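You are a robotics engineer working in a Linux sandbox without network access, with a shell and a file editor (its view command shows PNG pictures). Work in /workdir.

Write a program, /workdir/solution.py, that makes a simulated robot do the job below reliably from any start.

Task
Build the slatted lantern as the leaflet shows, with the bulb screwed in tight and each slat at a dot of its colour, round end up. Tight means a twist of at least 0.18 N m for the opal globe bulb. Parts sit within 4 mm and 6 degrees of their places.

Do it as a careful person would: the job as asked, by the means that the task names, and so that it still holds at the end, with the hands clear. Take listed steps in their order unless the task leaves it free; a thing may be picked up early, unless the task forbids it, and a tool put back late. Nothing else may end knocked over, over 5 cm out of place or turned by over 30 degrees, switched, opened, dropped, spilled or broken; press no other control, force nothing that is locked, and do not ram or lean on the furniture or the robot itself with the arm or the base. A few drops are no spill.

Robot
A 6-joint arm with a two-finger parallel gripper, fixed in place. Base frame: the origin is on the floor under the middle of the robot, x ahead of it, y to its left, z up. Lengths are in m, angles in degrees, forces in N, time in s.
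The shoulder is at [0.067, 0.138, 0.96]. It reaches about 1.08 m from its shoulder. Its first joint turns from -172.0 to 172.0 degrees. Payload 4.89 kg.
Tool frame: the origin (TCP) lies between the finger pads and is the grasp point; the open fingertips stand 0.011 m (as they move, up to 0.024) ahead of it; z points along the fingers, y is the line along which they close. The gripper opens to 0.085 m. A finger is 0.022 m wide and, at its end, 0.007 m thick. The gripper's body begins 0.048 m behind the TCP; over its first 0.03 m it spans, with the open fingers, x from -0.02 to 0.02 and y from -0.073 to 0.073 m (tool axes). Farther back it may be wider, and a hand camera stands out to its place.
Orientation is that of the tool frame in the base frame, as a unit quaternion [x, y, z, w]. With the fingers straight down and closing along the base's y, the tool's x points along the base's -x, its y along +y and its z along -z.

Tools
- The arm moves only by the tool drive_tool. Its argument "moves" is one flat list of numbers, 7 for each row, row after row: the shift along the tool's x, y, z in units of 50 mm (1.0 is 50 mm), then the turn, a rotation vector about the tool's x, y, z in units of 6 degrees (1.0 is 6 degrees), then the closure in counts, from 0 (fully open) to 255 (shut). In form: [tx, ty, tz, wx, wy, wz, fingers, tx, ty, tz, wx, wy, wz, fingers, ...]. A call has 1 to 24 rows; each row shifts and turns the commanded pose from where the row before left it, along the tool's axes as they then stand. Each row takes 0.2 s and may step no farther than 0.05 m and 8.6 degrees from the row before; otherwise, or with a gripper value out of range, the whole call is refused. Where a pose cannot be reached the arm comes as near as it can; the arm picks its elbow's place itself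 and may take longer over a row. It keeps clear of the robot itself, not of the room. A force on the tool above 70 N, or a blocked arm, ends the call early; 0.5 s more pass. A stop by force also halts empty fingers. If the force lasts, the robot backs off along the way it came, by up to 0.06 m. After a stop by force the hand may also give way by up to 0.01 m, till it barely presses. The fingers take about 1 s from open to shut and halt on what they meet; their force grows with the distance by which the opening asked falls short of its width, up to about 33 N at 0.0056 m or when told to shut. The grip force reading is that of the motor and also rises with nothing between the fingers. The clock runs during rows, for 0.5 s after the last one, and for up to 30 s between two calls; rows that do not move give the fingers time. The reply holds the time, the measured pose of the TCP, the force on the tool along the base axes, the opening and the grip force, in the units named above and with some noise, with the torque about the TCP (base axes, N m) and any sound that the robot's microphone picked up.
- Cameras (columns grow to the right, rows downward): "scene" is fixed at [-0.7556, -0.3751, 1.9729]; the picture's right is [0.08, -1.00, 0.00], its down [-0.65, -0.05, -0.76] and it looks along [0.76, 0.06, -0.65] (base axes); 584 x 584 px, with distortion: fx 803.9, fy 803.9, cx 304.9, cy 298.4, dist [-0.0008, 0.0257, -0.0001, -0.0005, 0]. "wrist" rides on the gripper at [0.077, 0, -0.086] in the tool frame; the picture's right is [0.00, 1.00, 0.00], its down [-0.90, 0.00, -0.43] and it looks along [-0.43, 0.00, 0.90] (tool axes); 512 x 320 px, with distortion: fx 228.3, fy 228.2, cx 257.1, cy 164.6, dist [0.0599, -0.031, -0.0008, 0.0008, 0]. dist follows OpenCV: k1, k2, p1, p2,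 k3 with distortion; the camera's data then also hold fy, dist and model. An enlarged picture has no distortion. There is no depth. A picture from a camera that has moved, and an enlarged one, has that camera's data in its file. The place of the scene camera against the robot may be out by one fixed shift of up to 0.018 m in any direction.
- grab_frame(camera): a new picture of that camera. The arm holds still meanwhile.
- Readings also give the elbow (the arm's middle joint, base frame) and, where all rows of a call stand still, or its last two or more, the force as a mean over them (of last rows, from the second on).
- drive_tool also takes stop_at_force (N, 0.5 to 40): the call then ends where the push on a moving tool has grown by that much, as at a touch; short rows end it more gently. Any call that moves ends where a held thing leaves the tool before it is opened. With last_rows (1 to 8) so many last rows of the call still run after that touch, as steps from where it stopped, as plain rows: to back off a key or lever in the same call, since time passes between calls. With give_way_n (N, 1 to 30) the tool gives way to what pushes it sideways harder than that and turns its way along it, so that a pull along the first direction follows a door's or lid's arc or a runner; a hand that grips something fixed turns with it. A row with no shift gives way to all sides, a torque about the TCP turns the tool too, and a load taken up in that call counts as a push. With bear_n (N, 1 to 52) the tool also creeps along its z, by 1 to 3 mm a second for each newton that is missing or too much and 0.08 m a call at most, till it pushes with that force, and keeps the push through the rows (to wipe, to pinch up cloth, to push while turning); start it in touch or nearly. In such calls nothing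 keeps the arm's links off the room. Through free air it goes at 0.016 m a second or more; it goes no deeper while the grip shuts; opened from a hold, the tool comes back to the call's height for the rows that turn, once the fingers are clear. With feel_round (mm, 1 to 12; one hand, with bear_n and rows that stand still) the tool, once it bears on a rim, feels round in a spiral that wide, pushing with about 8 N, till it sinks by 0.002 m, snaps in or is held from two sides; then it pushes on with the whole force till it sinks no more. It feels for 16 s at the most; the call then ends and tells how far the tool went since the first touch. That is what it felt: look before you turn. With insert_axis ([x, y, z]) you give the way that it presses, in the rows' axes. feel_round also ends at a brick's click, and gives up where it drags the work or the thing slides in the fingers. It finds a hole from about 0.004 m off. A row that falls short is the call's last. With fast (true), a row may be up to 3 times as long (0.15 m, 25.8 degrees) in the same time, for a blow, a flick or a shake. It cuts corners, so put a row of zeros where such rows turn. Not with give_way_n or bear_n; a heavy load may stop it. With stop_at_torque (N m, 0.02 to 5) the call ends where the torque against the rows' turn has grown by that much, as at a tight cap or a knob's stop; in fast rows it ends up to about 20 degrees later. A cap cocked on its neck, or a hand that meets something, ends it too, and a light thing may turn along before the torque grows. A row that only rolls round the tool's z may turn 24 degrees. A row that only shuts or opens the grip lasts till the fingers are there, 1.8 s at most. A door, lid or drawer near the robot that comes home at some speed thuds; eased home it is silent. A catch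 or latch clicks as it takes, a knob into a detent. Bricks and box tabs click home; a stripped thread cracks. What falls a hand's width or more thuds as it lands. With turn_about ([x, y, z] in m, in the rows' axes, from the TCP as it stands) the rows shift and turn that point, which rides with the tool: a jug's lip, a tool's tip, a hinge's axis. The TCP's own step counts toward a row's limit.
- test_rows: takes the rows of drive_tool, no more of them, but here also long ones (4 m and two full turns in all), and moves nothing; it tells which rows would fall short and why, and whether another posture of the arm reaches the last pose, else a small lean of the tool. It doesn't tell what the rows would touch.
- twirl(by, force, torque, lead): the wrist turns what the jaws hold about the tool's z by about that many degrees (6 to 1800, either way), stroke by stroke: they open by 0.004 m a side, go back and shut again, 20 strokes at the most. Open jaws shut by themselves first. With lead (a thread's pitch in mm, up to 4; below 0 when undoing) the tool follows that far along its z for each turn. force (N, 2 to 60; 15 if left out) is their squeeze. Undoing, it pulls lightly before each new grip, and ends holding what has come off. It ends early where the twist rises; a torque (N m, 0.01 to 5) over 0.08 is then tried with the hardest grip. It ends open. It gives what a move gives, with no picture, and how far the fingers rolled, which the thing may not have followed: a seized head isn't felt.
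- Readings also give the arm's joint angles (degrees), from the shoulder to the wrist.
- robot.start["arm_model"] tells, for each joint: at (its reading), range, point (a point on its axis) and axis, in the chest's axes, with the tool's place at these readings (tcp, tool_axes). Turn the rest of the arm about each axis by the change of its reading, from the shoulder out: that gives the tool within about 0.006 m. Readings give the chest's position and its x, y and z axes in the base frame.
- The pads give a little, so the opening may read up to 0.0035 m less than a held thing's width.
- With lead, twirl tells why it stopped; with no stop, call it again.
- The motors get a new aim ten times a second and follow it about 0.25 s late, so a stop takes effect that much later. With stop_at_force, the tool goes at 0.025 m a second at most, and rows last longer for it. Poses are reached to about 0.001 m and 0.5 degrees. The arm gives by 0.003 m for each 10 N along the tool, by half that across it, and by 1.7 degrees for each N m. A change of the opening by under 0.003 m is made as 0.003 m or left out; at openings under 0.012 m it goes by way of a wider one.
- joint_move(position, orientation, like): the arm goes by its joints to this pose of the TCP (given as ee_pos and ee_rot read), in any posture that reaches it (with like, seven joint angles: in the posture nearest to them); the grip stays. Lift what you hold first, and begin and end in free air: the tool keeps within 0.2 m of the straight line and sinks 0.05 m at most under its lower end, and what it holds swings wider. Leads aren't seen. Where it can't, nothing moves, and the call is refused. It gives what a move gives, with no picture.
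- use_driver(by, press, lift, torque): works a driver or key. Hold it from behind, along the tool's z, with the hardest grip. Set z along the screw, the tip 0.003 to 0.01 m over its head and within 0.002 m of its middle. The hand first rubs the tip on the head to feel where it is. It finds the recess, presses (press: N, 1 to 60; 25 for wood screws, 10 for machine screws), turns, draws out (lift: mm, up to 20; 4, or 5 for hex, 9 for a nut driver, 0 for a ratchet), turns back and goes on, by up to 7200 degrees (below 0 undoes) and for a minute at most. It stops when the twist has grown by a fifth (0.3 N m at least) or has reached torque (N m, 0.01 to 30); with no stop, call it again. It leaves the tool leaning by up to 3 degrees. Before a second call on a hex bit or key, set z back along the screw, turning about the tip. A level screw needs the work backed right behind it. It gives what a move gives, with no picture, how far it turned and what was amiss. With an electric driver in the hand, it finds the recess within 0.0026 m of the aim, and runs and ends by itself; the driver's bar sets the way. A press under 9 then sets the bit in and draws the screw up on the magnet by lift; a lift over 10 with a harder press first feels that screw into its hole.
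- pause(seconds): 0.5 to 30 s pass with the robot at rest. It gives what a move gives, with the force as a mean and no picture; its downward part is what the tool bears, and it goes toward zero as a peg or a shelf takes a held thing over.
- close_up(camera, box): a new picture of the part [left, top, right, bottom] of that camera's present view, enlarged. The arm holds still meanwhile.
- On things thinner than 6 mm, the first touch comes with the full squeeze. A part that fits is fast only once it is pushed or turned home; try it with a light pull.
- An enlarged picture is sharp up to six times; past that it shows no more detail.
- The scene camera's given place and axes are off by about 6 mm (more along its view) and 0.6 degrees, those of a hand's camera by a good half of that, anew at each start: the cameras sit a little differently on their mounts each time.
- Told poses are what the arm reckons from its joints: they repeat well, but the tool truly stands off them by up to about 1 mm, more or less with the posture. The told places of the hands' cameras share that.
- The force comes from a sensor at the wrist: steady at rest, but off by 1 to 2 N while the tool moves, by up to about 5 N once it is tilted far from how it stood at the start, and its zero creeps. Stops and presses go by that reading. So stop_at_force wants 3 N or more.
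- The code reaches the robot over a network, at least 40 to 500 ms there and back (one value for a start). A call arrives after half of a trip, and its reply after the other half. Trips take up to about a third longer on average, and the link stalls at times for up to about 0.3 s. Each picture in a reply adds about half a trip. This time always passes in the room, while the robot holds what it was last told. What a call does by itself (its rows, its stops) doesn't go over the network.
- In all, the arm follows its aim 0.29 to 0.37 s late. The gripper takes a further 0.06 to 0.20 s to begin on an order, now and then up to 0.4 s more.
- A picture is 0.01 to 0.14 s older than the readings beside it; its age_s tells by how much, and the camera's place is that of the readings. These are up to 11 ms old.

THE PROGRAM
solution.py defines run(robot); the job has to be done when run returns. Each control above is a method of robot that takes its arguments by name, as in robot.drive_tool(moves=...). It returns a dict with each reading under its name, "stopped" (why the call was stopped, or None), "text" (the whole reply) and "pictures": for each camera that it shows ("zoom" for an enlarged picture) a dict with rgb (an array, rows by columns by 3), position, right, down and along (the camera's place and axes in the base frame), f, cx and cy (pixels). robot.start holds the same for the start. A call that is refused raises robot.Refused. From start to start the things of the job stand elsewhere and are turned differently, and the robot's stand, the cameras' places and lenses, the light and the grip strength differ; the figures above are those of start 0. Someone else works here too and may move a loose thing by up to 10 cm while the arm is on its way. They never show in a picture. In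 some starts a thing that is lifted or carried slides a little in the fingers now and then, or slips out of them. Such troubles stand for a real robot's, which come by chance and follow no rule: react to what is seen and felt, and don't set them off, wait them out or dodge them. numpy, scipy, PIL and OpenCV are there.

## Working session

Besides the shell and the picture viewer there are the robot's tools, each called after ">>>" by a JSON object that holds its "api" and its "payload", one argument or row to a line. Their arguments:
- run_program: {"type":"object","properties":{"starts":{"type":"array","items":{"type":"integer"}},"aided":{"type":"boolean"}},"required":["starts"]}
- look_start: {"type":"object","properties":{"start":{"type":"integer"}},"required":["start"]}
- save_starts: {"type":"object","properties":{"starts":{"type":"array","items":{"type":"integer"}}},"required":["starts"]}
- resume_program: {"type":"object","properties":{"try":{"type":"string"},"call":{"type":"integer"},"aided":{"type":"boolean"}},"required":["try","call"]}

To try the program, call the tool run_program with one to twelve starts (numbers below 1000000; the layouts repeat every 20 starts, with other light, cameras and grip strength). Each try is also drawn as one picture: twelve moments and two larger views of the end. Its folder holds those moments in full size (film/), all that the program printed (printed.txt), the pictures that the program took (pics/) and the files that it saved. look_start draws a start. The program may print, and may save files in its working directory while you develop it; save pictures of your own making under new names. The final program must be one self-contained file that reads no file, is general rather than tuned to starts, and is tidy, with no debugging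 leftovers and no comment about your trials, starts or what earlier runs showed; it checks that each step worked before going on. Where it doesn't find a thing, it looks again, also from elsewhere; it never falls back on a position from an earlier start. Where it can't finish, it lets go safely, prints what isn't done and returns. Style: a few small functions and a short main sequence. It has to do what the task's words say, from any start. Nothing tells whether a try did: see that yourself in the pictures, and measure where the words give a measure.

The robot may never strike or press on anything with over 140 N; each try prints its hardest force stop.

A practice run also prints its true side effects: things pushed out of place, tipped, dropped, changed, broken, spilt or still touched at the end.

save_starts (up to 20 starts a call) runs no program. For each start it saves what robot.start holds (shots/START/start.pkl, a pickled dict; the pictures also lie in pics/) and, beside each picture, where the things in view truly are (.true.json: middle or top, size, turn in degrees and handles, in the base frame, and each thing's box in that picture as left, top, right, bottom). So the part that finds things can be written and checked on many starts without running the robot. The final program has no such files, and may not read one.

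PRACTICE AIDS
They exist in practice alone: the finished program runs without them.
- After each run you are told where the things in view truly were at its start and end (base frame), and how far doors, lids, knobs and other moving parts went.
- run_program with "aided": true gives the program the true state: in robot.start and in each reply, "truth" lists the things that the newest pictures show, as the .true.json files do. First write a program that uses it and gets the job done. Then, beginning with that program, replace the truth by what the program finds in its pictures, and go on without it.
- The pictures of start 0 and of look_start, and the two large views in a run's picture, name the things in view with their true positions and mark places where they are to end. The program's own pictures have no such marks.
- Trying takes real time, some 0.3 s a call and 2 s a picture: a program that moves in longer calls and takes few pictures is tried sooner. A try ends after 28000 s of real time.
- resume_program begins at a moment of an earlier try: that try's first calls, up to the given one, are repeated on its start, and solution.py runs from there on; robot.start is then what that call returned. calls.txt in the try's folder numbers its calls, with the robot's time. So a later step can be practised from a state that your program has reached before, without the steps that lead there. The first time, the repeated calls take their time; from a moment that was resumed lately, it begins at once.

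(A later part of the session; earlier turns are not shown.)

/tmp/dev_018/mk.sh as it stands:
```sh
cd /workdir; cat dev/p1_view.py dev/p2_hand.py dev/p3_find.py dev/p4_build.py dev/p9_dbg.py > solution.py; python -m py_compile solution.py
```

```bash
cd /workdir; ls; ls dev; wc -l dev/*.py; cat dev/mk.sh; cat dev/p1_view.py
```

```text
__pycache__
dev
pics
runs
shots
solution.py
start0
base.py
cal0.py
ev.sh
mk.sh
mont.py
old
p1_view.py
p2_hand.py
p3_find.py
p3b_fallen.py
p4_build.py
p9_dbg.py
pics.py
replay.py
rv.sh
tl.py
x_pinch.py
x_round.py
x_rounds.py
   67 dev/base.py
   57 dev/cal0.py
    9 dev/mont.py
  180 dev/p1_view.py
  212 dev/p2_hand.py
  158 dev/p3_find.py
  211 dev/p3b_fallen.py
  429 dev/p4_build.py
   66 dev/p9_dbg.py
    9 dev/pics.py
   18 dev/replay.py
   35 dev/tl.py
   25 dev/x_pinch.py
   29 dev/x_round.py
    4 dev/x_rounds.py
 1509 total
cd /workdir; cat dev/p1_view.py dev/p2_hand.py dev/p3_find.py dev/p3b_fallen.py dev/p4_build.py $3 dev/p9_dbg.py | sed "s/DROP_RATE/${1:-0}/; s/TEST_LIST/$2/" > solution.py; python -m py_compile solution.py
"""Builds the slatted lantern: bulb, diffuser tube, red, plain and blue slats, lid."""
from collections import namedtuple
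from itertools import product

import cv2
import numpy as np
from scipy import ndimage
from scipy.optimize import least_squares, minimize
from scipy.sparse.csgraph import dijkstra
from scipy.spatial import KDTree
from scipy.spatial.transform import Rotation

# The kit's measures in metres; heights count from the board.
DECK, DOT_RING, DOT_R, SLOT_RING, SLOT_DEPTH = 0.028, 0.050, 0.0036, 0.042, 0.022
SLAT_L, SLAT_W, SLAT_T, HOLDER_TOP, KNOB_R, KNOB_TOP = 0.150, 0.018, 0.002, 0.022, 0.012, 0.046
SLAT_REACH, TIP_HEIGHT, THREAD_PITCH, BULB_TWIST = 0.140, 0.050, 2.8, 0.25
GRIP_DEPTH, PROP_LENGTH = 0.005, 0.095
BOARD_AHEAD, BOARD_HALF = -0.010, np.array([0.150, 0.370])
COLOURS = ("red", "plain", "blue")

# A round part is found by a rim of this radius, at one height when it stands ready and at another when fitted.
# Its tint falls from the band's inner radius to the outer one. It is gripped this far over the rim, where it has
# this width, by an opening of squeeze. It goes down by its entry and is pushed till it is within slack of its seat.
Round = namedtuple("Round", "name radius ready fitted tint band grip width squeeze entry push slack")
BULB = Round("bulb", 0.018, 0.047, 0.091, (0, 0, 1), (0.014, 0.024), 0.005, 0.0337, 0.0283, 0.044, 10, 0.008)
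TUBE = Round("tube", 0.026, 0.100, 0.126, (0, 0, -1), (0.0225, 0.027), -0.020, 0.0563, 0.0517, 0.115, 5, 0.024)
LID = Round("lid", 0.0495, 0.017, 0.159, (1, 0, 0), (0.045, 0.055), 0.0315, 0.0238, 0.0, 0.040, 5, 0.003)

# The hand: widest opening, reach of the shut fingertips, and the camera in tool axes.
OPEN, FINGERTIP = 0.085, 0.0235
LENS = np.array([0.077, 0.0, -0.087])
LENS_AXES = np.array([[0.0, 1.0, 0.0], [-0.9025, 0.0, -0.4307], [-0.4307, 0.0, 0.9025]])
UP = np.array([0.0, 0.0, 1.0])

# The wrist's three joints: how far each lies from the one before, counted from the TCP, and their half size.
WRIST_BACK, WRIST_IN, WRIST_RIGHT, WRIST_R = 0.242, 0.100, 0.130, 0.060

# The shut hand's half thickness and half width along its z, and how much of the opening adds to that width.
HAND_Z, HAND_X, HAND_Y, HAND_SPREAD = np.array([
    (-0.300, 0.050, 0.050, 0.0), (-0.140, 0.058, 0.042, 0.0), (-0.095, 0.058, 0.045, 0.0), (-0.070, 0.030, 0.063, 0.15),
    (-0.025, 0.020, 0.031, 0.5), (0.000, 0.012, 0.016, 0.5), (0.015, 0.011, 0.012, 0.5), (FINGERTIP, 0.011, 0.008, 0.5)]).T


class Trouble(Exception):
    """A step could not be done."""


# ---------------------------------------------------------------- geometry and pictures

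def heading(angle):
    """Level unit vector(s) at these angles in radians."""
    angle = np.asarray(angle, float)
    return np.stack([np.cos(angle), np.sin(angle), np.zeros_like(angle)], -1)


def downward(yaw, pitch=0.0, roll=0.0):
    """Fingers down, with the camera looking towards yaw."""
    return Rotation.from_euler("ZYX", [yaw, np.pi + pitch, roll])


def nearest_turn(angle, wanted, period):
    """The angle, give or take whole periods, that lies nearest to the wanted one."""
    return wanted + (angle - wanted + period / 2) % period - period / 2


def level_grid(middle, half, step):
    """Points of a level square round the middle, as rows (y) by columns (x)."""
    x, y = np.meshgrid(*[np.arange(-half, half + step / 2, step)] * 2)
    return np.stack([x, y, np.zeros_like(x)], -1) + middle


class View:
    """A picture with its camera; mount is the camera's offset and turn from its told pose."""

    def __init__(self, picture, mount=np.zeros(6), grey=np.zeros(3)):
        self.picture, self.grey = picture, grey
        self.rgb = picture["rgb"].astype(np.float32)
        self.told = Rotation.from_matrix(np.array([picture[k] for k in ("right", "down", "along")]).T)
        self.focal = np.array([picture["f"], picture.get("fy", picture["f"])])
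        self.centre = np.array([picture["cx"], picture["cy"]])
        self.dist = np.array(picture.get("dist", np.zeros(5)), float)
        self.remount(mount)

    def remount(self, mount):
        self.place = self.picture["position"] + self.told.apply(mount[:3])
        self.axes = (self.told * Rotation.from_rotvec(mount[3:6])).as_matrix()
        return self

    def project(self, points):
        local = (points - self.place) @ self.axes
        x, y = np.moveaxis(np.clip(local[..., :2] / np.maximum(local[..., 2:], 1e-3), -1.6, 1.6), -1, 0)
        k1, k2, p1, p2, k3 = self.dist
        r2 = x * x + y * y
        k = 1 + r2 * (k1 + r2 * (k2 + r2 * k3))
        bent = [x * k + 2 * p1 * x * y + p2 * (r2 + 2 * x * x), y * k + p1 * (r2 + 2 * y * y) + 2 * p2 * x * y]
        return np.stack(bent, -1) * self.focal + self.centre

    def sample(self, points, image=None, border=0.0):
        """Values of the picture, or of a map of it, at a two-dimensional array of points."""
        uv = self.project(points).astype(np.float32)
        return cv2.remap(self.rgb if image is None else image, uv[..., 0], uv[..., 1], cv2.INTER_LINEAR,
                         borderValue=(border,) * 3)

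    def on_level(self, point, z):
        """Where the line of sight through the point meets this height."""
        return self.place + (point - self.place) * (z - self.place[2]) / (point[2] - self.place[2])

    def tints(self):
        """Maps of redness, yellowness and lightness, taken from those of grey."""
        log = np.log(cv2.GaussianBlur(self.rgb, (0, 0), 0.6) + 8)
        return np.dstack([log[..., 0] - log[..., 1], log[..., 1] - log[..., 2], log[..., 2]]) - np.float32(self.grey)

    def shows(self, points, margin=2):
        uv = self.project(points)
        return ((uv > margin) & (uv < np.array(self.rgb.shape[1::-1]) - 1 - margin)).all(-1)

    def unhidden(self, points):
        """Which points lie in the hand camera's picture and clear of the fingers."""
        local = (points - self.place) @ self.axes
        return self.shows(points) & (local[..., 1] < 0.18 * local[..., 2])


def fit_circle(view, centre, radius, reach, normal=UP, image=None, rays=36):
    """Fits the sharpest round edge, or the steepest fall of a map, near a circle: centre, radius, misfit."""
    turn = Rotation.align_vectors([normal], [UP])[0]
    flat = heading(np.arange(rays) * 2 * np.pi / rays)
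    spokes, rows = turn.apply(flat), np.arange(rays)
    radii = radius + np.linspace(-reach, reach, 41)
    for _ in range(3):
        profile = view.sample(centre + spokes[:, None] * radii[:, None], image)
        slope = -ndimage.gaussian_filter1d(profile, 2, axis=1, order=1, mode="nearest")
        slope = np.linalg.norm(slope, axis=2) if image is None else slope
        k = slope[:, 1:-1].argmax(1) + 1
        before, peak, after = slope[rows, k - 1], slope[rows, k], slope[rows, k + 1]
        between = np.clip((before - after) / (2 * (before - 2 * peak + after) - 1e-9), -1, 1)
        found = radii[k] + between * reach / 20
        fit = least_squares(lambda p: (flat[:, :2] @ p[:2] + p[2] - found) / reach, [0, 0, radius],
                            loss="cauchy", f_scale=0.05, x_scale=reach)
        centre = centre + turn.apply([fit.x[0], fit.x[1], 0])
    return centre, fit.x[2], np.median(np.abs(fit.fun)) * reach


# ---------------------------------------------------------------- the foot

def ring_points(centre, angle, radius=DOT_RING):
    return centre + radius * heading(angle + np.arange(12) * np.pi / 6)


def ring_match(view, middle, half, step):
    """The best match of twelve light dots on brown wood in a level square: score, centre, angle."""
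    grid = level_grid(middle, half + 0.06, step)
    log = cv2.GaussianBlur(np.log(view.sample(grid, border=128.0) + 12), (0, 0), 0.0013 / step)
    around = np.zeros((2 * int(0.01 / step) + 1,) * 2, np.uint8)
    cv2.circle(around, (len(around) // 2,) * 2, int(round(0.0075 / step)), 1)
    dot = np.clip((log[..., 2] - cv2.dilate(log[..., 2], around)) / 0.2, 0, 1)
    brown = np.clip(cv2.filter2D(log[..., 0] - log[..., 1], -1, around / around.sum()) / 0.25, 0, 1)
    dot = cv2.GaussianBlur(cv2.dilate(dot * brown, np.ones((2 * int(0.002 / step) + 1,) * 2)), (0, 0), 0.0015 / step)
    edge = int(0.056 / step)
    size = len(dot) - 2 * edge
    best = (-np.inf,)
    for angle in np.radians(np.arange(0, 30, 2.0)):
        shifts = np.rint(ring_points(0, angle)[:, :2] / step).astype(int) + edge
        score = sum(dot[y:y + size, x:x + size] for x, y in shifts) / 12
        row, column = np.unravel_index(score.argmax(), score.shape)
        if score[row, column] > best[0]:
            best = score[row, column], grid[row + edge, column + edge], angle
    return best


def search_ring(view, middle, half, heights, step):
    """Tries the heights along the line of sight through the middle."""
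    return max((ring_match(view, view.on_level(middle, z), half, step) for z in heights), key=lambda match: match[0])


def measure_dots(view, centre, angle):
    """Pixels of the twelve dots near their expected places, and which of them were seen well."""
    expected = ring_points(centre, angle)
    fits = [fit_circle(view, dot, DOT_R, 0.002) for dot in expected]
    good = np.array([misfit < 0.00018 and abs(radius - DOT_R) < 0.0004 for _, radius, misfit in fits])
    return view.project(np.array([fit[0] for fit in fits])), good & view.shows(expected, 8)
```

```bash
cd /workdir; cat dev/p2_hand.py; cat dev/p3_find.py
```

```text
# ---------------------------------------------------------------- the hand

class Hand:
    """The arm, its gripper and its camera. It keeps count of the commanded pose."""

    def __init__(self, robot):
        self.robot, self.reading = robot, robot.start
        self.aim, self.aim_turn = self.place, self.turn
        self.opening = OPEN
        self.mount, self.grey = np.zeros(6), np.zeros(3)

    place = property(lambda self: np.array(self.reading["ee_pos"], float))
    turn = property(lambda self: Rotation.from_quat(self.reading["ee_rot"]))
    width = property(lambda self: self.reading["gripper_width"])
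    force = property(lambda self: np.array(self.reading["contact_force"], float))

    def take_reading(self, reading, stopped):
        """The arm rests within a small step of its command; a stop moves the command to the arm."""
        self.reading = reading
        if stopped:
            self.aim = self.place
            if "row's line" not in stopped:
                self.aim_turn = self.turn
        self.aim = self.place + np.clip(self.aim - self.place, -0.0009, 0.0009)
        lag = np.clip((self.aim_turn * self.turn.inv()).as_rotvec(), -0.0065, 0.0065)
        self.aim_turn = Rotation.from_rotvec(lag) * self.turn

    def drive(self, rows, **options):
        """Runs rows of shift and turn; returns why they were stopped, or None."""
        closure = float(np.clip(255 * (1 - self.opening / OPEN), 0, 255))
        for first in range(0, len(rows), 24):
            moves = [float(x) for row in rows[first:first + 24] for x in (*row, closure)]
            reading = self.robot.drive_tool(moves=moves, **options)
            stopped = reading["stopped"] or ("out of reach" if "out of reach" in reading["text"] else None)
            if stopped:
                break
        self.take_reading(reading, stopped)
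        return stopped

    def plan(self, places, turn, step, sweep):
        """Rows for straight lines through the places. The turn is made on the longest, never past the wrist's stop."""
        angles = np.array([(r * downward(0).inv()).as_euler("ZYX") for r in (self.aim_turn, turn)])
        angles[:, 0] = nearest_turn(angles[:, 0], np.radians(self.reading["joint angles"][0]), 2 * np.pi)
        legs = np.diff([self.aim, *places], axis=0)
        lengths = np.linalg.norm(legs, axis=1)
        rows, now, before = [], angles[0], self.aim_turn
        for k, leg in enumerate(legs):
            swing = (angles[1] - angles[0]) * (k == lengths.argmax())
            count = int(max(1, np.ceil(lengths[k] / step), np.ceil(np.abs(swing).sum() / np.radians(sweep))))
            for _ in range(count):
                now = now + swing / count
                after = Rotation.from_euler("ZYX", now) * downward(0)
                rows.append([*before.inv().apply(leg / count) / 0.05, *(before.inv() * after).as_rotvec(degrees=True) / 6])
                before = after
        return rows

    def reaches(self, *places, turn):
        moves = [float(x) for row in self.plan(places, turn, 0.25, 30) for x in (*row, 0)]
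        return "every row is in reach" in self.robot.test_rows(moves=moves)["text"]

    def move(self, *places, turn=None, step=0.04, rest=2, **options):
        """Moves through the places; returns why it stopped, or None."""
        turn = self.aim_turn if turn is None else turn
        rows = self.plan(places, turn, step, 8)
        self.aim, self.aim_turn = np.array(places[-1], float), turn
        return self.drive(rows + [[0] * 6] * rest, **options)

    def go(self, *places, **options):
        """A move through free air, which has to arrive."""
        stopped = self.move(*places, **options)
        if not stopped and np.linalg.norm(self.place - places[-1]) > 0.002:
            stopped = self.move(places[-1], **options)
        if stopped or np.linalg.norm(self.place - places[-1]) > 0.004:
            raise Trouble(f"the hand did not arrive ({stopped})")

    def feel(self, place, force, step=0.002):
        """Creeps towards a place; tells whether it touched something on the way."""
        before = self.force
        return bool(self.move(place, step=step, stop_at_force=force)) or np.linalg.norm(self.force - before) > force

    def at_height(self, z):
        return np.array([*self.aim[:2], z])

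    def travel(self, place, turn, height, **options):
        """Up to the height, across, and down to the place."""
        height = max(height, place[2])
        corners = [self.at_height(height)] if self.aim[2] < height - 0.002 else []
        self.go(*corners, np.array([*place[:2], height]), turn=turn, rest=1 if height > place[2] else 3, **options)
        if height > place[2]:
            self.go(place, rest=3, **options)

    def grip(self, opening):
        self.opening = opening
        self.drive([[0] * 6])
        return self.width

    def look(self, point=None, zoom=1):
        """A picture from the hand, enlarged round a point if one is given."""
        if point is None:
            return View(self.robot.grab_frame(camera="wrist")["pictures"]["wrist"], self.mount, self.grey)
        whole = dict(self.robot.start["pictures"]["wrist"], position=self.place + self.turn.apply(LENS))
        whole.update(zip(("right", "down", "along"), self.turn.apply(LENS_AXES)))
        size = np.array(whole["rgb"].shape[1::-1])
        half = size / zoom / 2
        middle = np.clip(View(whole, self.mount).project(point), half, size - half)
        box = [float(x) for x in (*(middle - half), *(middle + half))]
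        return View(self.robot.close_up(camera="wrist", box=box)["pictures"]["zoom"], self.mount, self.grey)


# ---------------------------------------------------------------- finding the foot

class Foot:
    """The middle of the foot's deck, the angle of its first dot and the colours of all dots."""

    def __init__(self, centre, angle):
        self.centre, self.angle = centre, angle
        self.colours, self.facing = None, np.arctan2(centre[1], centre[0])

    board = property(lambda self: self.centre[2] - DECK)

    def point(self, ahead=0.0, left=0.0, height=0.0):
        """A point by its place from the foot and its height over the board."""
        return (self.centre + ahead * heading(self.facing) + left * heading(self.facing + np.pi / 2)
                + (height - DECK) * UP)

    def angle_of(self, slot):
        return self.angle + slot * np.pi / 6

    def slot(self, slot, radius=SLOT_RING):
        """The middle of a slot's mouth, or a point on the same spoke."""
        return self.centre + radius * heading(self.angle_of(slot))


def spot_foot(hand):
    """A rough place of the foot: from the scene camera, else from the hand's camera sweeping round."""
    for _ in range(2):
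        view = View(hand.robot.grab_frame(camera="scene")["pictures"]["scene"])
        middle = view.on_level(view.place + view.axes[:, 2], 0.8)
        score, centre, angle = search_ring(view, middle, 0.5, np.arange(0.6, 1.0, 0.03), 0.002)
        if score > 0.4:
            yield Foot(centre, angle)
        for yaw in np.radians([-40, 0, 40, 0, -40, -80]):
            hand.move(0.5 * heading(yaw) + 1.2 * UP, turn=downward(yaw))
            middle = 0.6 * heading(yaw) + 0.8 * UP
            score, centre, angle = search_ring(hand.look(), middle, 0.35, np.arange(0.6, 1.0, 0.015), 0.002)
            if score > 0.4:
                yield Foot(centre, angle)


def sight_dots(hand, foot, zoom, slack, depth=0.0):
    """Looks at the ring of dots from where the hand is; returns the view, pixels and their quality."""
    view = hand.look(foot.centre, zoom)
    heights = foot.centre[2] + np.arange(-depth, depth + 1e-6, 0.005)
    score, centre, angle = search_ring(view, foot.centre, slack, heights, 0.001)
    pixels, good = measure_dots(view, centre, nearest_turn(angle, foot.angle, np.pi / 6))
    if score < 0.3 or good.sum() < 6:
        raise Trouble("the foot's dots are not to be seen")
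    return view, pixels, good


def adjust(hand, foot, sights, with_mount):
    """Fits the foot's pose, and if asked the camera's mount, to the dots that were sighted."""
    def misfit(p):
        mount = p[4:] if with_mount else hand.mount
        return np.concatenate([(view.remount(mount).project(ring_points(p[:3], p[3])) - pixels)[good].ravel()
                               for view, pixels, good in sights] + [p[4:] / 0.02])

    guess = np.r_[foot.centre, foot.angle, hand.mount if with_mount else []]
    fit = least_squares(misfit, guess, loss="soft_l1", f_scale=0.5, x_scale=0.001)
    if np.median(np.abs(fit.fun)) > 1.0:
        raise Trouble("the views of the foot do not agree")
    foot.centre, foot.angle = fit.x[:3], fit.x[3]
    if with_mount:
        hand.mount = fit.x[4:]


def read_dots(foot, sights):
    """The four bluest dots are blue, the four reddest red, the others plain."""
    patches = ring_points(foot.centre, foot.angle)[:, None] + 0.0015 * heading(np.arange(6))
    log = np.median([np.log(view.sample(patches).mean(1) + 5) for view, _, _ in sights], axis=0)
    colours = np.array(["plain"] * 12)
    colours[np.argsort(log[:, 0] - log[:, 1])[-4:]] = "red"
    colours[np.argsort(log[:, 2] - log[:, 0])[-4:]] = "blue"
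    return list(colours)


def measure_foot(hand, foot):
    """Measures the foot, and with it the hand camera, from several sides."""
    hand.travel(foot.point(height=0.34), downward(foot.facing), foot.board + 0.34)
    adjust(hand, foot, [sight_dots(hand, foot, 2, 0.07, 0.08)], False)
    hand.grey = hand.grey + np.median(hand.look().tints()[:200], axis=(0, 1))
    sights = []
    for yaw, pitch, roll, aside in ((-1.6, 0, 0, 0), (0, 0, 0, 0.14), (0, 0, 0.35, 0), (0, -0.3, 0, 0),
                                    (0, 0, -0.35, 0), (0, 0, 0, -0.14), (1.6, 0, 0, 0)):
        turn = downward(foot.facing + yaw, pitch, roll)
        hand.move(foot.centre - turn.apply([0, aside, 0.2]), turn=turn, rest=4)
        sights.append(sight_dots(hand, foot, 2.6, 0.015, 0.01))
    adjust(hand, foot, sights, True)
    foot.colours = read_dots(foot, sights)
    foot.facing = nearest_turn(foot.angle_of(foot.colours.index("red")), foot.facing, np.pi / 2)


def find_foot(hand):
    for foot in spot_foot(hand):
        try:
            measure_foot(hand, foot)
            return foot
        except Trouble as trouble:
            print("looking for the foot again:", trouble)
    raise Trouble("the lantern's foot was not found")


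# ---------------------------------------------------------------- finding the loose parts

def slat_colours(view):
    """How much each pixel looks like a red, a plain and a blue slat."""
    red, yellow, _ = np.moveaxis(view.tints(), -1, 0)
    hue = np.degrees(np.arctan2(yellow, red))
    off = np.abs((hue[..., None] - np.array([10, 68, -140]) + 180) % 360 - 180)
    strength = (np.hypot(red, yellow)[..., None] - np.array([0.3, 0.12, 0.12])) / np.array([0.25, 0.12, 0.12])
    return (np.clip((np.array([28, 28, 60]) - off) / 8, 0, 1) * np.clip(strength, 0, 1)).astype(np.float32)


def survey(hand, foot, ahead=-0.065):
    """Pictures from along the whole board."""
    lefts = np.array([0.32, 0.18, 0.04, -0.04, -0.18, -0.32])
    views, hand.opening = [], OPEN
    for left in lefts if (hand.place - foot.centre) @ heading(foot.facing + np.pi / 2) > 0 else -lefts:
        hand.move(foot.point(ahead, left, 0.3), turn=downward(foot.facing), rest=3)
        views.append(hand.look())
    return views


def spot_round(views, part, places, step):
    """How well the part's rim stands out at each of the places of a level grid, in all the views."""
    edge, size = int(0.06 / step), len(places)
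    grid = level_grid(places.mean((0, 1)), (size - 1) * step / 2 + edge * step, step)
    total, count = 0, 0
    for view in views:
        flat = view.sample(grid, view.tints() @ np.float32(part.tint))
        seen = view.shows(places, 15)
        for spoke in heading(np.arange(16) * np.pi / 8)[:, :2]:
            (x, y), (u, v) = np.rint(np.outer(part.band, spoke) / step).astype(int) + edge
            total += seen * np.clip((flat[y:y + size, x:x + size] - flat[v:v + size, u:u + size]) / 0.2, -1, 1) / 16
        count += seen
    return cv2.GaussianBlur(total / np.maximum(count, min(2, len(views))), (0, 0), 0.0015 / step)


def locate_round(views, foot, part):
    """The likeliest place of a round part's rim as it stands beside the foot, after its score."""
    places = level_grid(foot.point(height=part.ready), 0.45, 0.0015)
    apart = np.linalg.norm((places - foot.centre)[..., :2], axis=-1) > 0.09
    score = spot_round(views, part, places, 0.0015) * apart
    return score.max(), places.reshape(-1, 3)[score.argmax()]


def measure_round(hand, foot, part, near, slack):
    """Close looks at a round part from two opposite sides: the middle of its rim, or None if it is not there."""
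    centres, slopes = [], []
    for yaw in (-np.pi / 2, np.pi / 2):
        hand.go(near + 0.08 * UP, turn=downward(foot.facing + yaw), rest=3)
        view = hand.look(near, 0.1 / (part.radius + slack))
        places = level_grid(near, slack, 0.001)
        score = spot_round([view], part, places, 0.001)
        centre = places.reshape(-1, 3)[score.argmax()]
        normal = view.place - centre if part is BULB else UP
        centre, radius, misfit = fit_circle(view, centre, part.radius, 0.004, normal, view.tints() @ np.float32(part.tint))
        dbg("round", part.name, score.max(), view.on_level(centre, near[2]) * 1e3, radius * 1e3, misfit * 1e3)
        if score.max() < 0.5 or misfit > 0.0005 or abs(radius / part.radius - 1) > 0.1:
            return None
        centres.append(view.on_level(centre, near[2]))
        slopes.append(view.on_level(centre, near[2] + 1) - centres[-1])
    rise = np.linalg.lstsq((slopes[0] - slopes[1])[:, None], centres[1] - centres[0], rcond=None)[0][0]
    dbg("round", "mean", np.mean(centres, 0) * 1e3, "rise", rise * 1e3)
    return np.mean(centres, 0) + rise * (abs(rise) > 0.0045) * np.mean(slopes, 0)


def spot_slats(views, foot):
    """Likely tops of standing slats as (colour, top), the likeliest first."""
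    grid = level_grid(foot.point(height=SLAT_L), 0.42, 0.002)
    total, count = 0, 0
    for view in views:
        colours = slat_colours(view)
        wide = cv2.dilate(colours, np.ones((3, 3)))
        seen = view.shows(grid, 8)[..., None]
        below = np.mean([view.sample(grid - depth * UP, wide) for depth in (0.003, 0.012, 0.024)], axis=0)
        total += seen * np.log(0.15 + below * (1 - 0.8 * view.sample(grid + 0.01 * UP, colours)))
        count += seen
    apart = np.linalg.norm((grid - foot.centre)[..., :2], axis=-1, keepdims=True) > 0.07
    score = cv2.GaussianBlur(np.exp(total / np.maximum(count, 1)) * (count >= 3) * apart, (0, 0), 1.0)
    peaks = np.argwhere((score > 0.6) & (score == ndimage.maximum_filter(score, (15, 15, 1))))
    return [(COLOURS[kind], grid[row, column]) for row, column, kind in sorted(peaks, key=lambda p: -score[tuple(p)])]


def slat_outline(top, yaw, grow):
    """Points along the upper edges and the round end of a standing slat, for each outward shift in grow."""
    radius = SLAT_W / 2 + grow[:, None]
    arc, drop = np.linspace(0, np.pi, 15), np.linspace(0.05, 0.004, 12)
    across = radius * np.r_[np.ones(12), np.cos(arc), -np.ones(12)]
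    up = radius * np.r_[np.zeros(12), np.sin(arc), np.zeros(12)] - np.r_[drop, np.zeros(15), drop[::-1]] - SLAT_W / 2
    return top + across[..., None] * heading(yaw) + up[..., None] * UP


def measure_slat(hand, foot, colour, top):
    """Fits the outline of a standing slat seen from both sides: its top and yaw, or None if it is not there."""
    views = []
    for left in (0.06, -0.06):
        hand.go(top + 0.05 * UP + left * heading(foot.facing + np.pi / 2), turn=downward(foot.facing), rest=3)
        views.append(hand.look(top - 0.02 * UP, 3.5))
    maps = [slat_colours(view)[..., COLOURS.index(colour)].copy() for view in views]

    def contrast(p, band):
        points = slat_outline(top + p[:3] / 1e3, foot.facing + p[3] / 20, SLAT_T / 2 + band * np.linspace(-1, 1, 6))
        values = np.mean([view.sample(points, image) for view, image in zip(views, maps)], axis=(0, 2))
        return values[3:].mean() - values[:3].mean()

    p = min((np.array([x, y, 0.0, 0.0]) for x in range(-8, 9, 2) for y in range(-8, 9, 2)), key=lambda p: contrast(p, 0.004))
    for band in (0.0025, 0.001):
        p = minimize(contrast, p, (band,), "Nelder-Mead", options=dict(initial_simplex=p + 500 * band * np.eye(5, 4))).x
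    dbg("slat", colour, top * 1e3 + p[:3], np.degrees(foot.facing + p[3] / 20), 0.0, -contrast(p, 0.002))
    if -contrast(p, 0.002) > 0.6 and abs(p[2]) < 6:
        return top + p[:3] / 1e3, foot.facing + p[3] / 20


def see_tip(hand, reach):
    """The middle of the held slat's lower end in tool axes, if that end lies at this reach."""
    ahead, aside = hand.turn.apply(np.eye(3)[:2])
    corner = hand.place + hand.turn.apply([SLAT_W / 2, 0, reach])
    view = hand.look(corner, 6)
    along, across = np.arange(-0.027, 0.027, 0.0002), np.arange(-0.009, 0.009, 0.0001)
    tints = view.sample(corner + along[:, None, None] * ahead + across[:, None] * aside, view.tints()) * [1, 1, 0.5]
    root = ndimage.uniform_filter1d(tints[:25].mean(0), 8, axis=0)
    ridge = np.min([np.linalg.norm(root - np.roll(root, side, 0), axis=1) for side in (-24, 24)] + [np.hypot(*root.T[:2])], 0)
    column = ndimage.gaussian_filter1d(ridge, 4).argmax()
    alike = ndimage.uniform_filter(np.exp(-((tints - root[column]) ** 2).sum(-1) / (0.08 + ridge[column] / 4) ** 2), (3, 6))
    end = np.cumsum(alike[:, max(column - 10, 0):column + 11].max(1) - 0.5).argmax()
    if ridge[column] < 0.12 or not 20 < end < len(along) - 5:
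        raise Trouble("the slat's lower end is not to be seen")
    weight = np.clip(alike[end - 15:end - 4].mean(0) - 0.2, 0, 0.3) * (np.abs(across - across[column]) < 0.0025)
    dbg("tip", reach * 1e3, along[end] * 1e3, weight @ across / weight.sum() * 1e3, ridge[column])
    return np.array([along[end], weight @ across / weight.sum(), reach])


def see_reach(hand, reach):
    """How far the held slat reaches now: a slide in the fingers shifts its end in the picture."""
    slide = see_tip(hand, reach)[0] * (reach - LENS[2]) / (LENS[0] - SLAT_W / 2)
    return min(reach + slide * 1.3, SLAT_L + FINGERTIP) if slide > 0.003 else reach


def look_inside(hand, foot):
    """Brings the camera right over the lantern."""
    turn = downward(foot.facing, 0.25)
    hand.travel(foot.point(height=0.31) - turn.apply(LENS), turn, foot.board + 0.2)


def standing_slots(hand, foot):
    """Tells for each slot whether a slat of its dot's colour stands in it."""
    look_inside(hand, foot)
    view = hand.look(foot.point(height=SLAT_L), 1.6)
    colours = slat_colours(view)
    shares = []
    for slot, colour in enumerate(foot.colours):
        heights = np.linspace(0.11, 0.13, 5) + DECK - SLOT_DEPTH
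        face = (foot.slot(slot) + (heights[:, None, None] - DECK) * UP
                + np.linspace(-0.005, 0.005, 5)[:, None] * heading(foot.angle_of(slot) + np.pi / 2))
        shares.append(view.sample(face, colours)[..., COLOURS.index(colour)].mean())
    dbg("standing", np.array(shares))
    return np.array(shares) > 0.6
```

```bash
cd /workdir; cat dev/p3b_fallen.py; cat dev/p9_dbg.py
```

```text
# ---------------------------------------------------------------- finding a fallen slat
# A slat's pose is its middle and a turn whose x runs across it, y out of its face and z to its round end.

def lying(way, roll=0.0):
    """The turn of a slat that lies or leans with its round end this way, face up unless it is rolled."""
    return Rotation.from_euler("ZXZ", [np.arctan2(way[1], way[0]) + np.pi / 2, np.arctan2(np.hypot(*way[:2]), way[2]), roll])


def lower_end(middle, turn):
    return middle[2] - SLAT_L / 2 * abs(turn.apply(UP)[2])


def slat_rim(grow):
    """Points round a slat's outline in its own axes, for each outward shift in grow."""
    radius, half = SLAT_W / 2 + grow[:, None], SLAT_L / 2 + grow[:, None]
    arc, side, end = np.linspace(0, np.pi, 13), np.linspace(-1, 0.85, 20), np.linspace(-1, 1, 9)
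    x = radius * np.r_[np.ones(20), -np.ones(20), np.cos(arc), end]
    z = half * np.r_[side, side, np.ones(13), -np.ones(9)] - radius * np.r_[np.zeros(40), 1 - np.sin(arc), np.zeros(9)]
    return np.stack([x, np.zeros_like(x), z], -1)


def fallen_map(view, colour, known):
    """How much each pixel looks like a slat of this colour, leaving out the known bodies. Plain wood may glare."""
    def opened(image, angle):
        return cv2.morphologyEx(image, cv2.MORPH_OPEN, np.ones((int(view.focal[0] * angle) | 1,) * 2))

    image = slat_colours(view)[..., COLOURS.index(colour)].copy()
    if colour == "plain":
        glare = opened(np.clip((view.rgb[..., :2] - np.float32([225, 200])).min(-1) / 20, 0, 1), 0.012)
        image = np.maximum(image, glare)
        image -= opened(image, 0.12)
    for corners in known:
        cv2.fillConvexPoly(image, cv2.convexHull(view.project(corners).astype(np.int32)), 0.0)
    return image


def spot_fallen(views, maps, foot):
    """Rough poses of streaks of a slat's length that the maps agree on."""
    step, corner = 0.005, np.array([-0.25, -0.45, -0.015])
    axes = np.array([heading(foot.facing), heading(foot.facing + np.pi / 2), UP])
    cells = np.moveaxis(np.mgrid[:100, :180, :34], 0, -1)
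    points = (foot.point() + (corner + cells * step) @ axes).reshape(100, -1, 3)
    seen = [view.unhidden(points) for view in views]
    total = sum(shown * view.sample(points, image) for view, image, shown in zip(views, maps, seen))
    volume = (total / (sum(seen) + 3)).reshape(cells.shape[:3])
    volume -= ndimage.uniform_filter(volume, (13, 13, 1))
    likely = cells[volume > 0.25]
    ends = likely[np.random.default_rng(0).integers(len(likely), size=(2, 100000))] if len(likely) else np.zeros((2, 0, 3))
    span = np.linalg.norm(ends[1] - ends[0], axis=1) * step
    ends = ends[:, (span > 0.05) & (span < SLAT_L)]
    middles, ways = ends.mean(0), (ends[1] - ends[0]) / np.linalg.norm(ends[1] - ends[0], axis=1, keepdims=True)
    lines = middles[:, None] + ways[:, None] * np.linspace(-0.5, 0.5, 25)[:, None] * SLAT_L / step
    scores = ndimage.map_coordinates(volume, np.moveaxis(lines, -1, 0), order=1).mean(1)
    scores[lines[..., 2].min(1) * step > 0.07] = 0
    for _ in range(6):
        if scores.max(initial=0) < 0.15:
            return
        best = scores.argmax()
        dbg("streak", scores[best])
        yield foot.point() + (corner + middles[best] * step) @ axes, lying(ways[best] @ axes)
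        scores[np.linalg.norm(np.cross(middles - middles[best], ways[best]), axis=1) < 0.02 / step] = 0


def fit_fallen(views, maps, middle, turn, roll, bands):
    """Fits a slat's outline to the steps in the maps, either end first: how well it fits, its middle and its turn."""
    def posed(p):
        return middle + turn.apply(p[:3] / 1e3), lying(turn.apply([p[3] / 70, p[4] / 70, 1]), roll)

    def contrast(p, band):
        place, rotation = posed(p)
        points = place + slat_rim(SLAT_T / 4 + band * np.linspace(-1, 1, 6)) @ rotation.as_matrix().T
        values = np.array([view.sample(points, image) for view, image in zip(views, maps)])
        steps = (values[:, :3] - values[:, 3:]).mean(1)
        steps = np.tanh(np.linalg.norm(steps, axis=-1) / 0.3) if steps.ndim == 3 else steps
        return -(steps * seen).sum() / max(seen.sum(), 150)

    for band in bands:
        fits = []
        for turn in (turn, lying(-turn.apply(UP))):
            seen = np.array([view.unhidden(middle + turn.apply(slat_rim(np.zeros(1))[0])) for view in views])
            fit = minimize(contrast, np.zeros(5), (band,), "Nelder-Mead",
                           options=dict(initial_simplex=1000 * band * np.eye(6, 5), xatol=0.05, fatol=0.001))
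            fits.append((-fit.fun, *posed(fit.x)))
        dbg("fit", band * 1e3, fits[0][0], fits[1][0])
        score, middle, turn = max(fits, key=lambda fit: fit[0])
    return score, middle, turn


def match_fallen(views, maps, middle, turn, bands):
    """Fits a slat, face up or on edge, by its colour and then by its edges: a score, its middle and its turn."""
    fits = []
    for roll in (0.0, np.pi / 2):
        likeness, *pose = fit_fallen(views, maps, middle, turn, roll, (0.008, 0.004))
        sharpness, *pose = fit_fallen(views, [view.tints() for view in views], *pose, roll, bands)
        fits.append((likeness * sharpness, *pose))
    dbg("rolls", fits[0][0], fits[1][0])
    return max(fits, key=lambda fit: fit[0])


def measure_fallen(hand, foot, stock, colour, middle, turn):
    """A close look at a fallen slat from four sides: a score, its middle and its turn."""
    views, outward = [], np.arctan2(middle[1], middle[0])
    back = max(0.0, np.hypot(*middle[:2]) - 0.68, (middle - foot.centre) @ heading(foot.facing) - 0.04)
    for ahead, left in np.array([(0.05, 0.0), (-0.04, 0.11), (-0.04, -0.11), (-0.13, 0.0)]) - (back, 0):
        slant = downward(outward, 0.22 + np.arctan2(ahead, foot.board + 0.32 - middle[2]))
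        camera = middle * (1 - UP) + ahead * heading(outward) + left * heading(outward + np.pi / 2) + (foot.board + 0.32) * UP
        hand.move(camera - slant.apply(LENS), turn=slant, rest=3)
        views.append(hand.look(middle, 2))
    maps = [fallen_map(view, colour, stock.bodies(colour)) for view in views]
    score, middle, turn = match_fallen(views, maps, middle, turn, (0.002, 0.0015))
    dbg("fallen", colour, score, middle * 1e3, "tilt", np.degrees(np.arccos(turn.apply(UP)[2])), "way", np.degrees(np.arctan2(*turn.apply(UP)[1::-1])), "true", [(t["centre"], t["tilt"]) for t in hand.robot.truth if t["name"] == colour + " slat" and t["tilt"] > 2])
    return score * (-0.022 < lower_end(middle, turn) - foot.board < 0.05), middle, turn


def find_fallen(hand, foot, stock, colour):
    """Searches the table for a fallen slat of this colour: its middle and turn."""
    views = stock.views + survey(hand, foot, 0.06)
    maps = [fallen_map(view, colour, stock.bodies(colour)) for view in views]
    fits = [match_fallen(views, maps, *rough, (0.003,)) for rough in spot_fallen(views, maps, foot)]
    best = (0.0,)
    for _, *pose in sorted(fits, key=lambda fit: -fit[0])[:3]:
        if best[0] < 0.33:
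            best = max(best, measure_fallen(hand, foot, stock, colour, *pose), key=lambda fit: fit[0])
    if best[0] < 0.17:
        raise Trouble(f"a {colour} slat is nowhere to be seen")
    return best[1:]


# ---------------------------------------------------------------- what stands where

def patch(middle, yaw, length, width, height):
    """Points on the top of a block, or of a cylinder of that length as its radius if it has no width."""
    x, y = np.meshgrid(*[np.linspace(-half, half, int(half / 0.0015) + 2) for half in (length, width or length)])
    points = middle + x[..., None] * heading(yaw) + y[..., None] * heading(yaw + np.pi / 2) + height * UP
    return points.reshape(-1, 3) if width else points[np.hypot(x, y) < length + 0.001]


class Stock:
    """The slats that stand in the holders and in the lantern, and whatever else is on the board."""

    def __init__(self, foot):
        self.foot, self.holders, self.stands, self.filled = foot, [], [], np.zeros(12, bool)
        self.views, self.slats, self.lid = [], {}, None

    def review(self, hand, anywhere=False):
        """Looks afresh. Unless it may stand anywhere, only a slat right over a known holder counts as standing."""
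        self.views = survey(hand, self.foot)
        self.lid = locate_round(self.views, self.foot, LID)[1] * (1 - UP) + self.foot.board * UP
        spotted = [(colour, top) for colour, top in spot_slats(self.views, self.foot) if anywhere or self.over_holder(top)]
        self.slats = {colour: [top for seen, top in spotted if seen == colour][:len(self.empty(colour))] for colour in COLOURS}
        self.holders += [top - SLAT_L * UP for top in self.tops() if not self.over_holder(top)]
        dbg("stock", {colour: len(tops) for colour, tops in self.slats.items()}, len(self.holders))

    def over_holder(self, top, holders=None):
        return any(np.linalg.norm(top - SLAT_L * UP - holder) < 0.011 for holder in holders or self.holders)

    def empty(self, colour):
        return [slot for slot in range(12) if self.foot.colours[slot] == colour and not self.filled[slot]]

    def tops(self):
        return [top for tops in self.slats.values() for top in tops]

    def on_board(self, point):
        offset = Rotation.from_euler("z", -self.foot.facing).apply(point - self.foot.point(BOARD_AHEAD))
        return (abs(offset[:2]) < BOARD_HALF - 0.01).all()

    def standing(self, colour):
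        """Top and yaw of every standing slat of this colour."""
        foot = self.foot
        return [(top, foot.facing) for top in self.slats[colour]] + [
            (foot.slot(slot) + (SLAT_L - SLOT_DEPTH) * UP, foot.angle_of(slot) + np.pi / 2)
            for slot in np.flatnonzero(self.filled) if foot.colours[slot] == colour]

    def bodies(self, colour):
        """Corners of the standing things that have this colour."""
        bodies = [np.vstack([patch(top, yaw, 0.011, 0.003, height) for height in (0.002, HOLDER_TOP - SLAT_L)])
                  for top, yaw in self.standing(colour)]
        tube = np.vstack([ring_points(self.foot.point(height=height), 0, 0.03) for height in (DECK, TUBE.fitted)])
        return bodies + [tube] * (colour == "plain")

    def clutter(self):
        """Points on all that the hand has to keep clear of, with a sloping wall for the leaflet behind the board."""
        foot, ground = self.foot, self.foot.point()
        points = [patch(ground, foot.facing, 0.059, 0.059, 0.011), patch(ground, 0, 0.056, 0, DECK),
                  patch(ground, foot.facing, 0.068, 0.022, 0.011), patch(ground, foot.facing, 0.022, 0.068, 0.011),
                  patch(ground, 0, 0.028, 0, TUBE.fitted),
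                  patch(self.lid, 0, LID.radius, 0, LID.ready + 0.003), patch(self.lid, 0, KNOB_R, 0, KNOB_TOP)]
        points += [patch(holder, foot.facing, 0.013, 0.006, HOLDER_TOP) for holder in self.holders]
        points += [patch(stand * (1 - UP), 0, 0.024, 0, foot.board + HOLDER_TOP) for stand in self.stands]
        points += [patch(top, yaw, SLAT_W / 2, SLAT_T / 2, -depth)
                   for colour in COLOURS for top, yaw in self.standing(colour) for depth in np.arange(0, 0.13, 0.004)]
        points += [patch(foot.point(0.145 + height / 2, 0.06), foot.facing, 0.0, 0.26, height) for height in np.arange(0, 0.25, 0.01)]
        return np.vstack(points)


def free_path(start, goal, posts):
    """The shortest level way that keeps clear of the posts, which are given as place and radius."""
    nodes = np.vstack([start, goal] + [ring_points(post, 0, 1.1 * radius) for post, radius in posts]) * (1 - UP)
    legs = nodes[None] - nodes[:, None]
    cost = np.linalg.norm(legs, axis=-1) + 0.003
    for post, radius in posts:
        towards = (post * (1 - UP) - nodes)[:, None]
        share = np.clip((towards * legs).sum(-1) / ((legs ** 2).sum(-1) + 1e-12), 0, 1)
        cost += 100 * np.clip(radius - np.linalg.norm(towards - share[..., None] * legs, axis=-1), 0, None)
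    following = dijkstra(cost, indices=1, return_predecessors=True)[1]
    path = [following[0]]
    while path[-1] != 1:
        path.append(following[path[-1]])
    return nodes[path] + start[2] * UP


import pickle
_LOG, _OUT, _N = [], [], [0]
def _fmt(x):
    if isinstance(x, np.ndarray): return '[' + ' '.join(f'{v:.2f}' for v in x.ravel()) + ']'
    if isinstance(x, (float, np.floating)): return f'{x:.2f}'
    return str(x)
_ARM, _WHEN, _RNG = [False], [None], np.random.default_rng()
DROP = DROP_RATE
TESTS, _DONE = "TEST_LIST".split(','), set()
def _once(test, key=''):
    if test in TESTS and (test, key) not in _DONE:
        _DONE.add((test, key)); _OUT.append(f'#{len(_LOG)} TEST {test} {key}'); return True
    return False
def SKEW(part): return (_once('skew', part.name) or _once('skew' + part.name)) * heading(_RNG.random() * 6.28) * 0.005
def JAM(): return 1000 * _once('jam')
def FORCE_DRAG(): return _once('drag', _N[0])
def dbg(*a, hand=None, name=None):
    _N[0] += a[0] == 'SLOT'
    if a[0] == 'carry' and a[1:] and a[1] != 'bulb' and _once('fall', a[1]):
        _ARM[0] = 'carry'
    if a[0] == 'SLOT':
        _WHEN[0] = _RNG.choice(['gripped'] + ['carry'] * 5) if _RNG.random() < DROP and not a[3] else None
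    if a[0] == _WHEN[0]:
        _ARM[0], _WHEN[0] = a[0], None
    s = f'#{len(_LOG)} ' + ' '.join(map(_fmt, a))
    if hand is not None:
        s += f' | w {hand.width * 1e3:.1f} p {_fmt(hand.place * 1e3)}'
        if 'truth' in hand.robot.raw.start or hand.robot.aided:
            r = hand.robot.grab_frame(camera='wrist')
            T = [t for t in r.get('truth', []) if name in t['name'] and 'centre' in t]
            if T:
                t = min(T, key=lambda t: np.linalg.norm(t['centre'] - hand.place - hand.turn.apply([0, 0, 0.05])))
                s += f" TRUE {t['name']} inhand {_fmt(hand.turn.inv().apply(t['centre'] - hand.place) * 1e3)} tilt {t.get('tilt')} yaw {t.get('yaw')}"
    _OUT.append(s)
class _Rec:
    def __init__(s, r): s.raw = r; s.start = r.start; s.Refused = r.Refused; s.aided = 'truth' in r.start; s.truth = []
    def __getattr__(s, n):
        def call(**k):
            drop = n == 'drive_tool' and _ARM[0]
            if drop:
                _ARM[0] = False
                m = np.array(k['moves']).reshape(-1, 7); row = _RNG.integers(2, 5) if drop == 'gripped' else _RNG.integers(0, max(1, len(m) - 1))
                shut = OPEN * (1 - m[0, 6] / 255); m = m[:row + 3]; m[row:, 6] = 255 * (1 - (s.width + 0.012) / OPEN); k['moves'] = [float(x) for x in m.ravel()]
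            r = getattr(s.raw, n)(**k)
            if drop:
                r = dict(r, stopped=f'TEST drop {drop} row {row}: the held thing left the tool', gripper_width=shut)
            s.width = r.get('gripper_width', s.__dict__.get('width')); q = dict(r); s.truth = r.get('truth') or s.truth
            q['pictures'] = {c: dict(p, rgb=cv2.imencode('.png', p['rgb'])[1]) for c, p in r.get('pictures', {}).items()}
            _LOG.append((n, k, q))
            if r.get('stopped'): _OUT.append(f'#{len(_LOG)} STOP {r["stopped"][:50]}')
            for key in r:
                if 'sound' in key or 'heard' in key: _OUT.append(f'#{len(_LOG)} {key} {r[key]}')
            return r
        return call
_run = run
_print = print
def print(*a):
    _print(*a) if a[0] != 'trying again:' else None; _OUT.append(f'#{len(_LOG)} PRINT ' + ' '.join(map(str, a)))
def run(robot):
    try:
        _run(_Rec(robot))
    finally:
        pickle.dump((robot.start, _LOG), open('log.pkl', 'wb'))
        open('dbg.txt', 'w').write('\n'.join(_OUT) + '\n')
```

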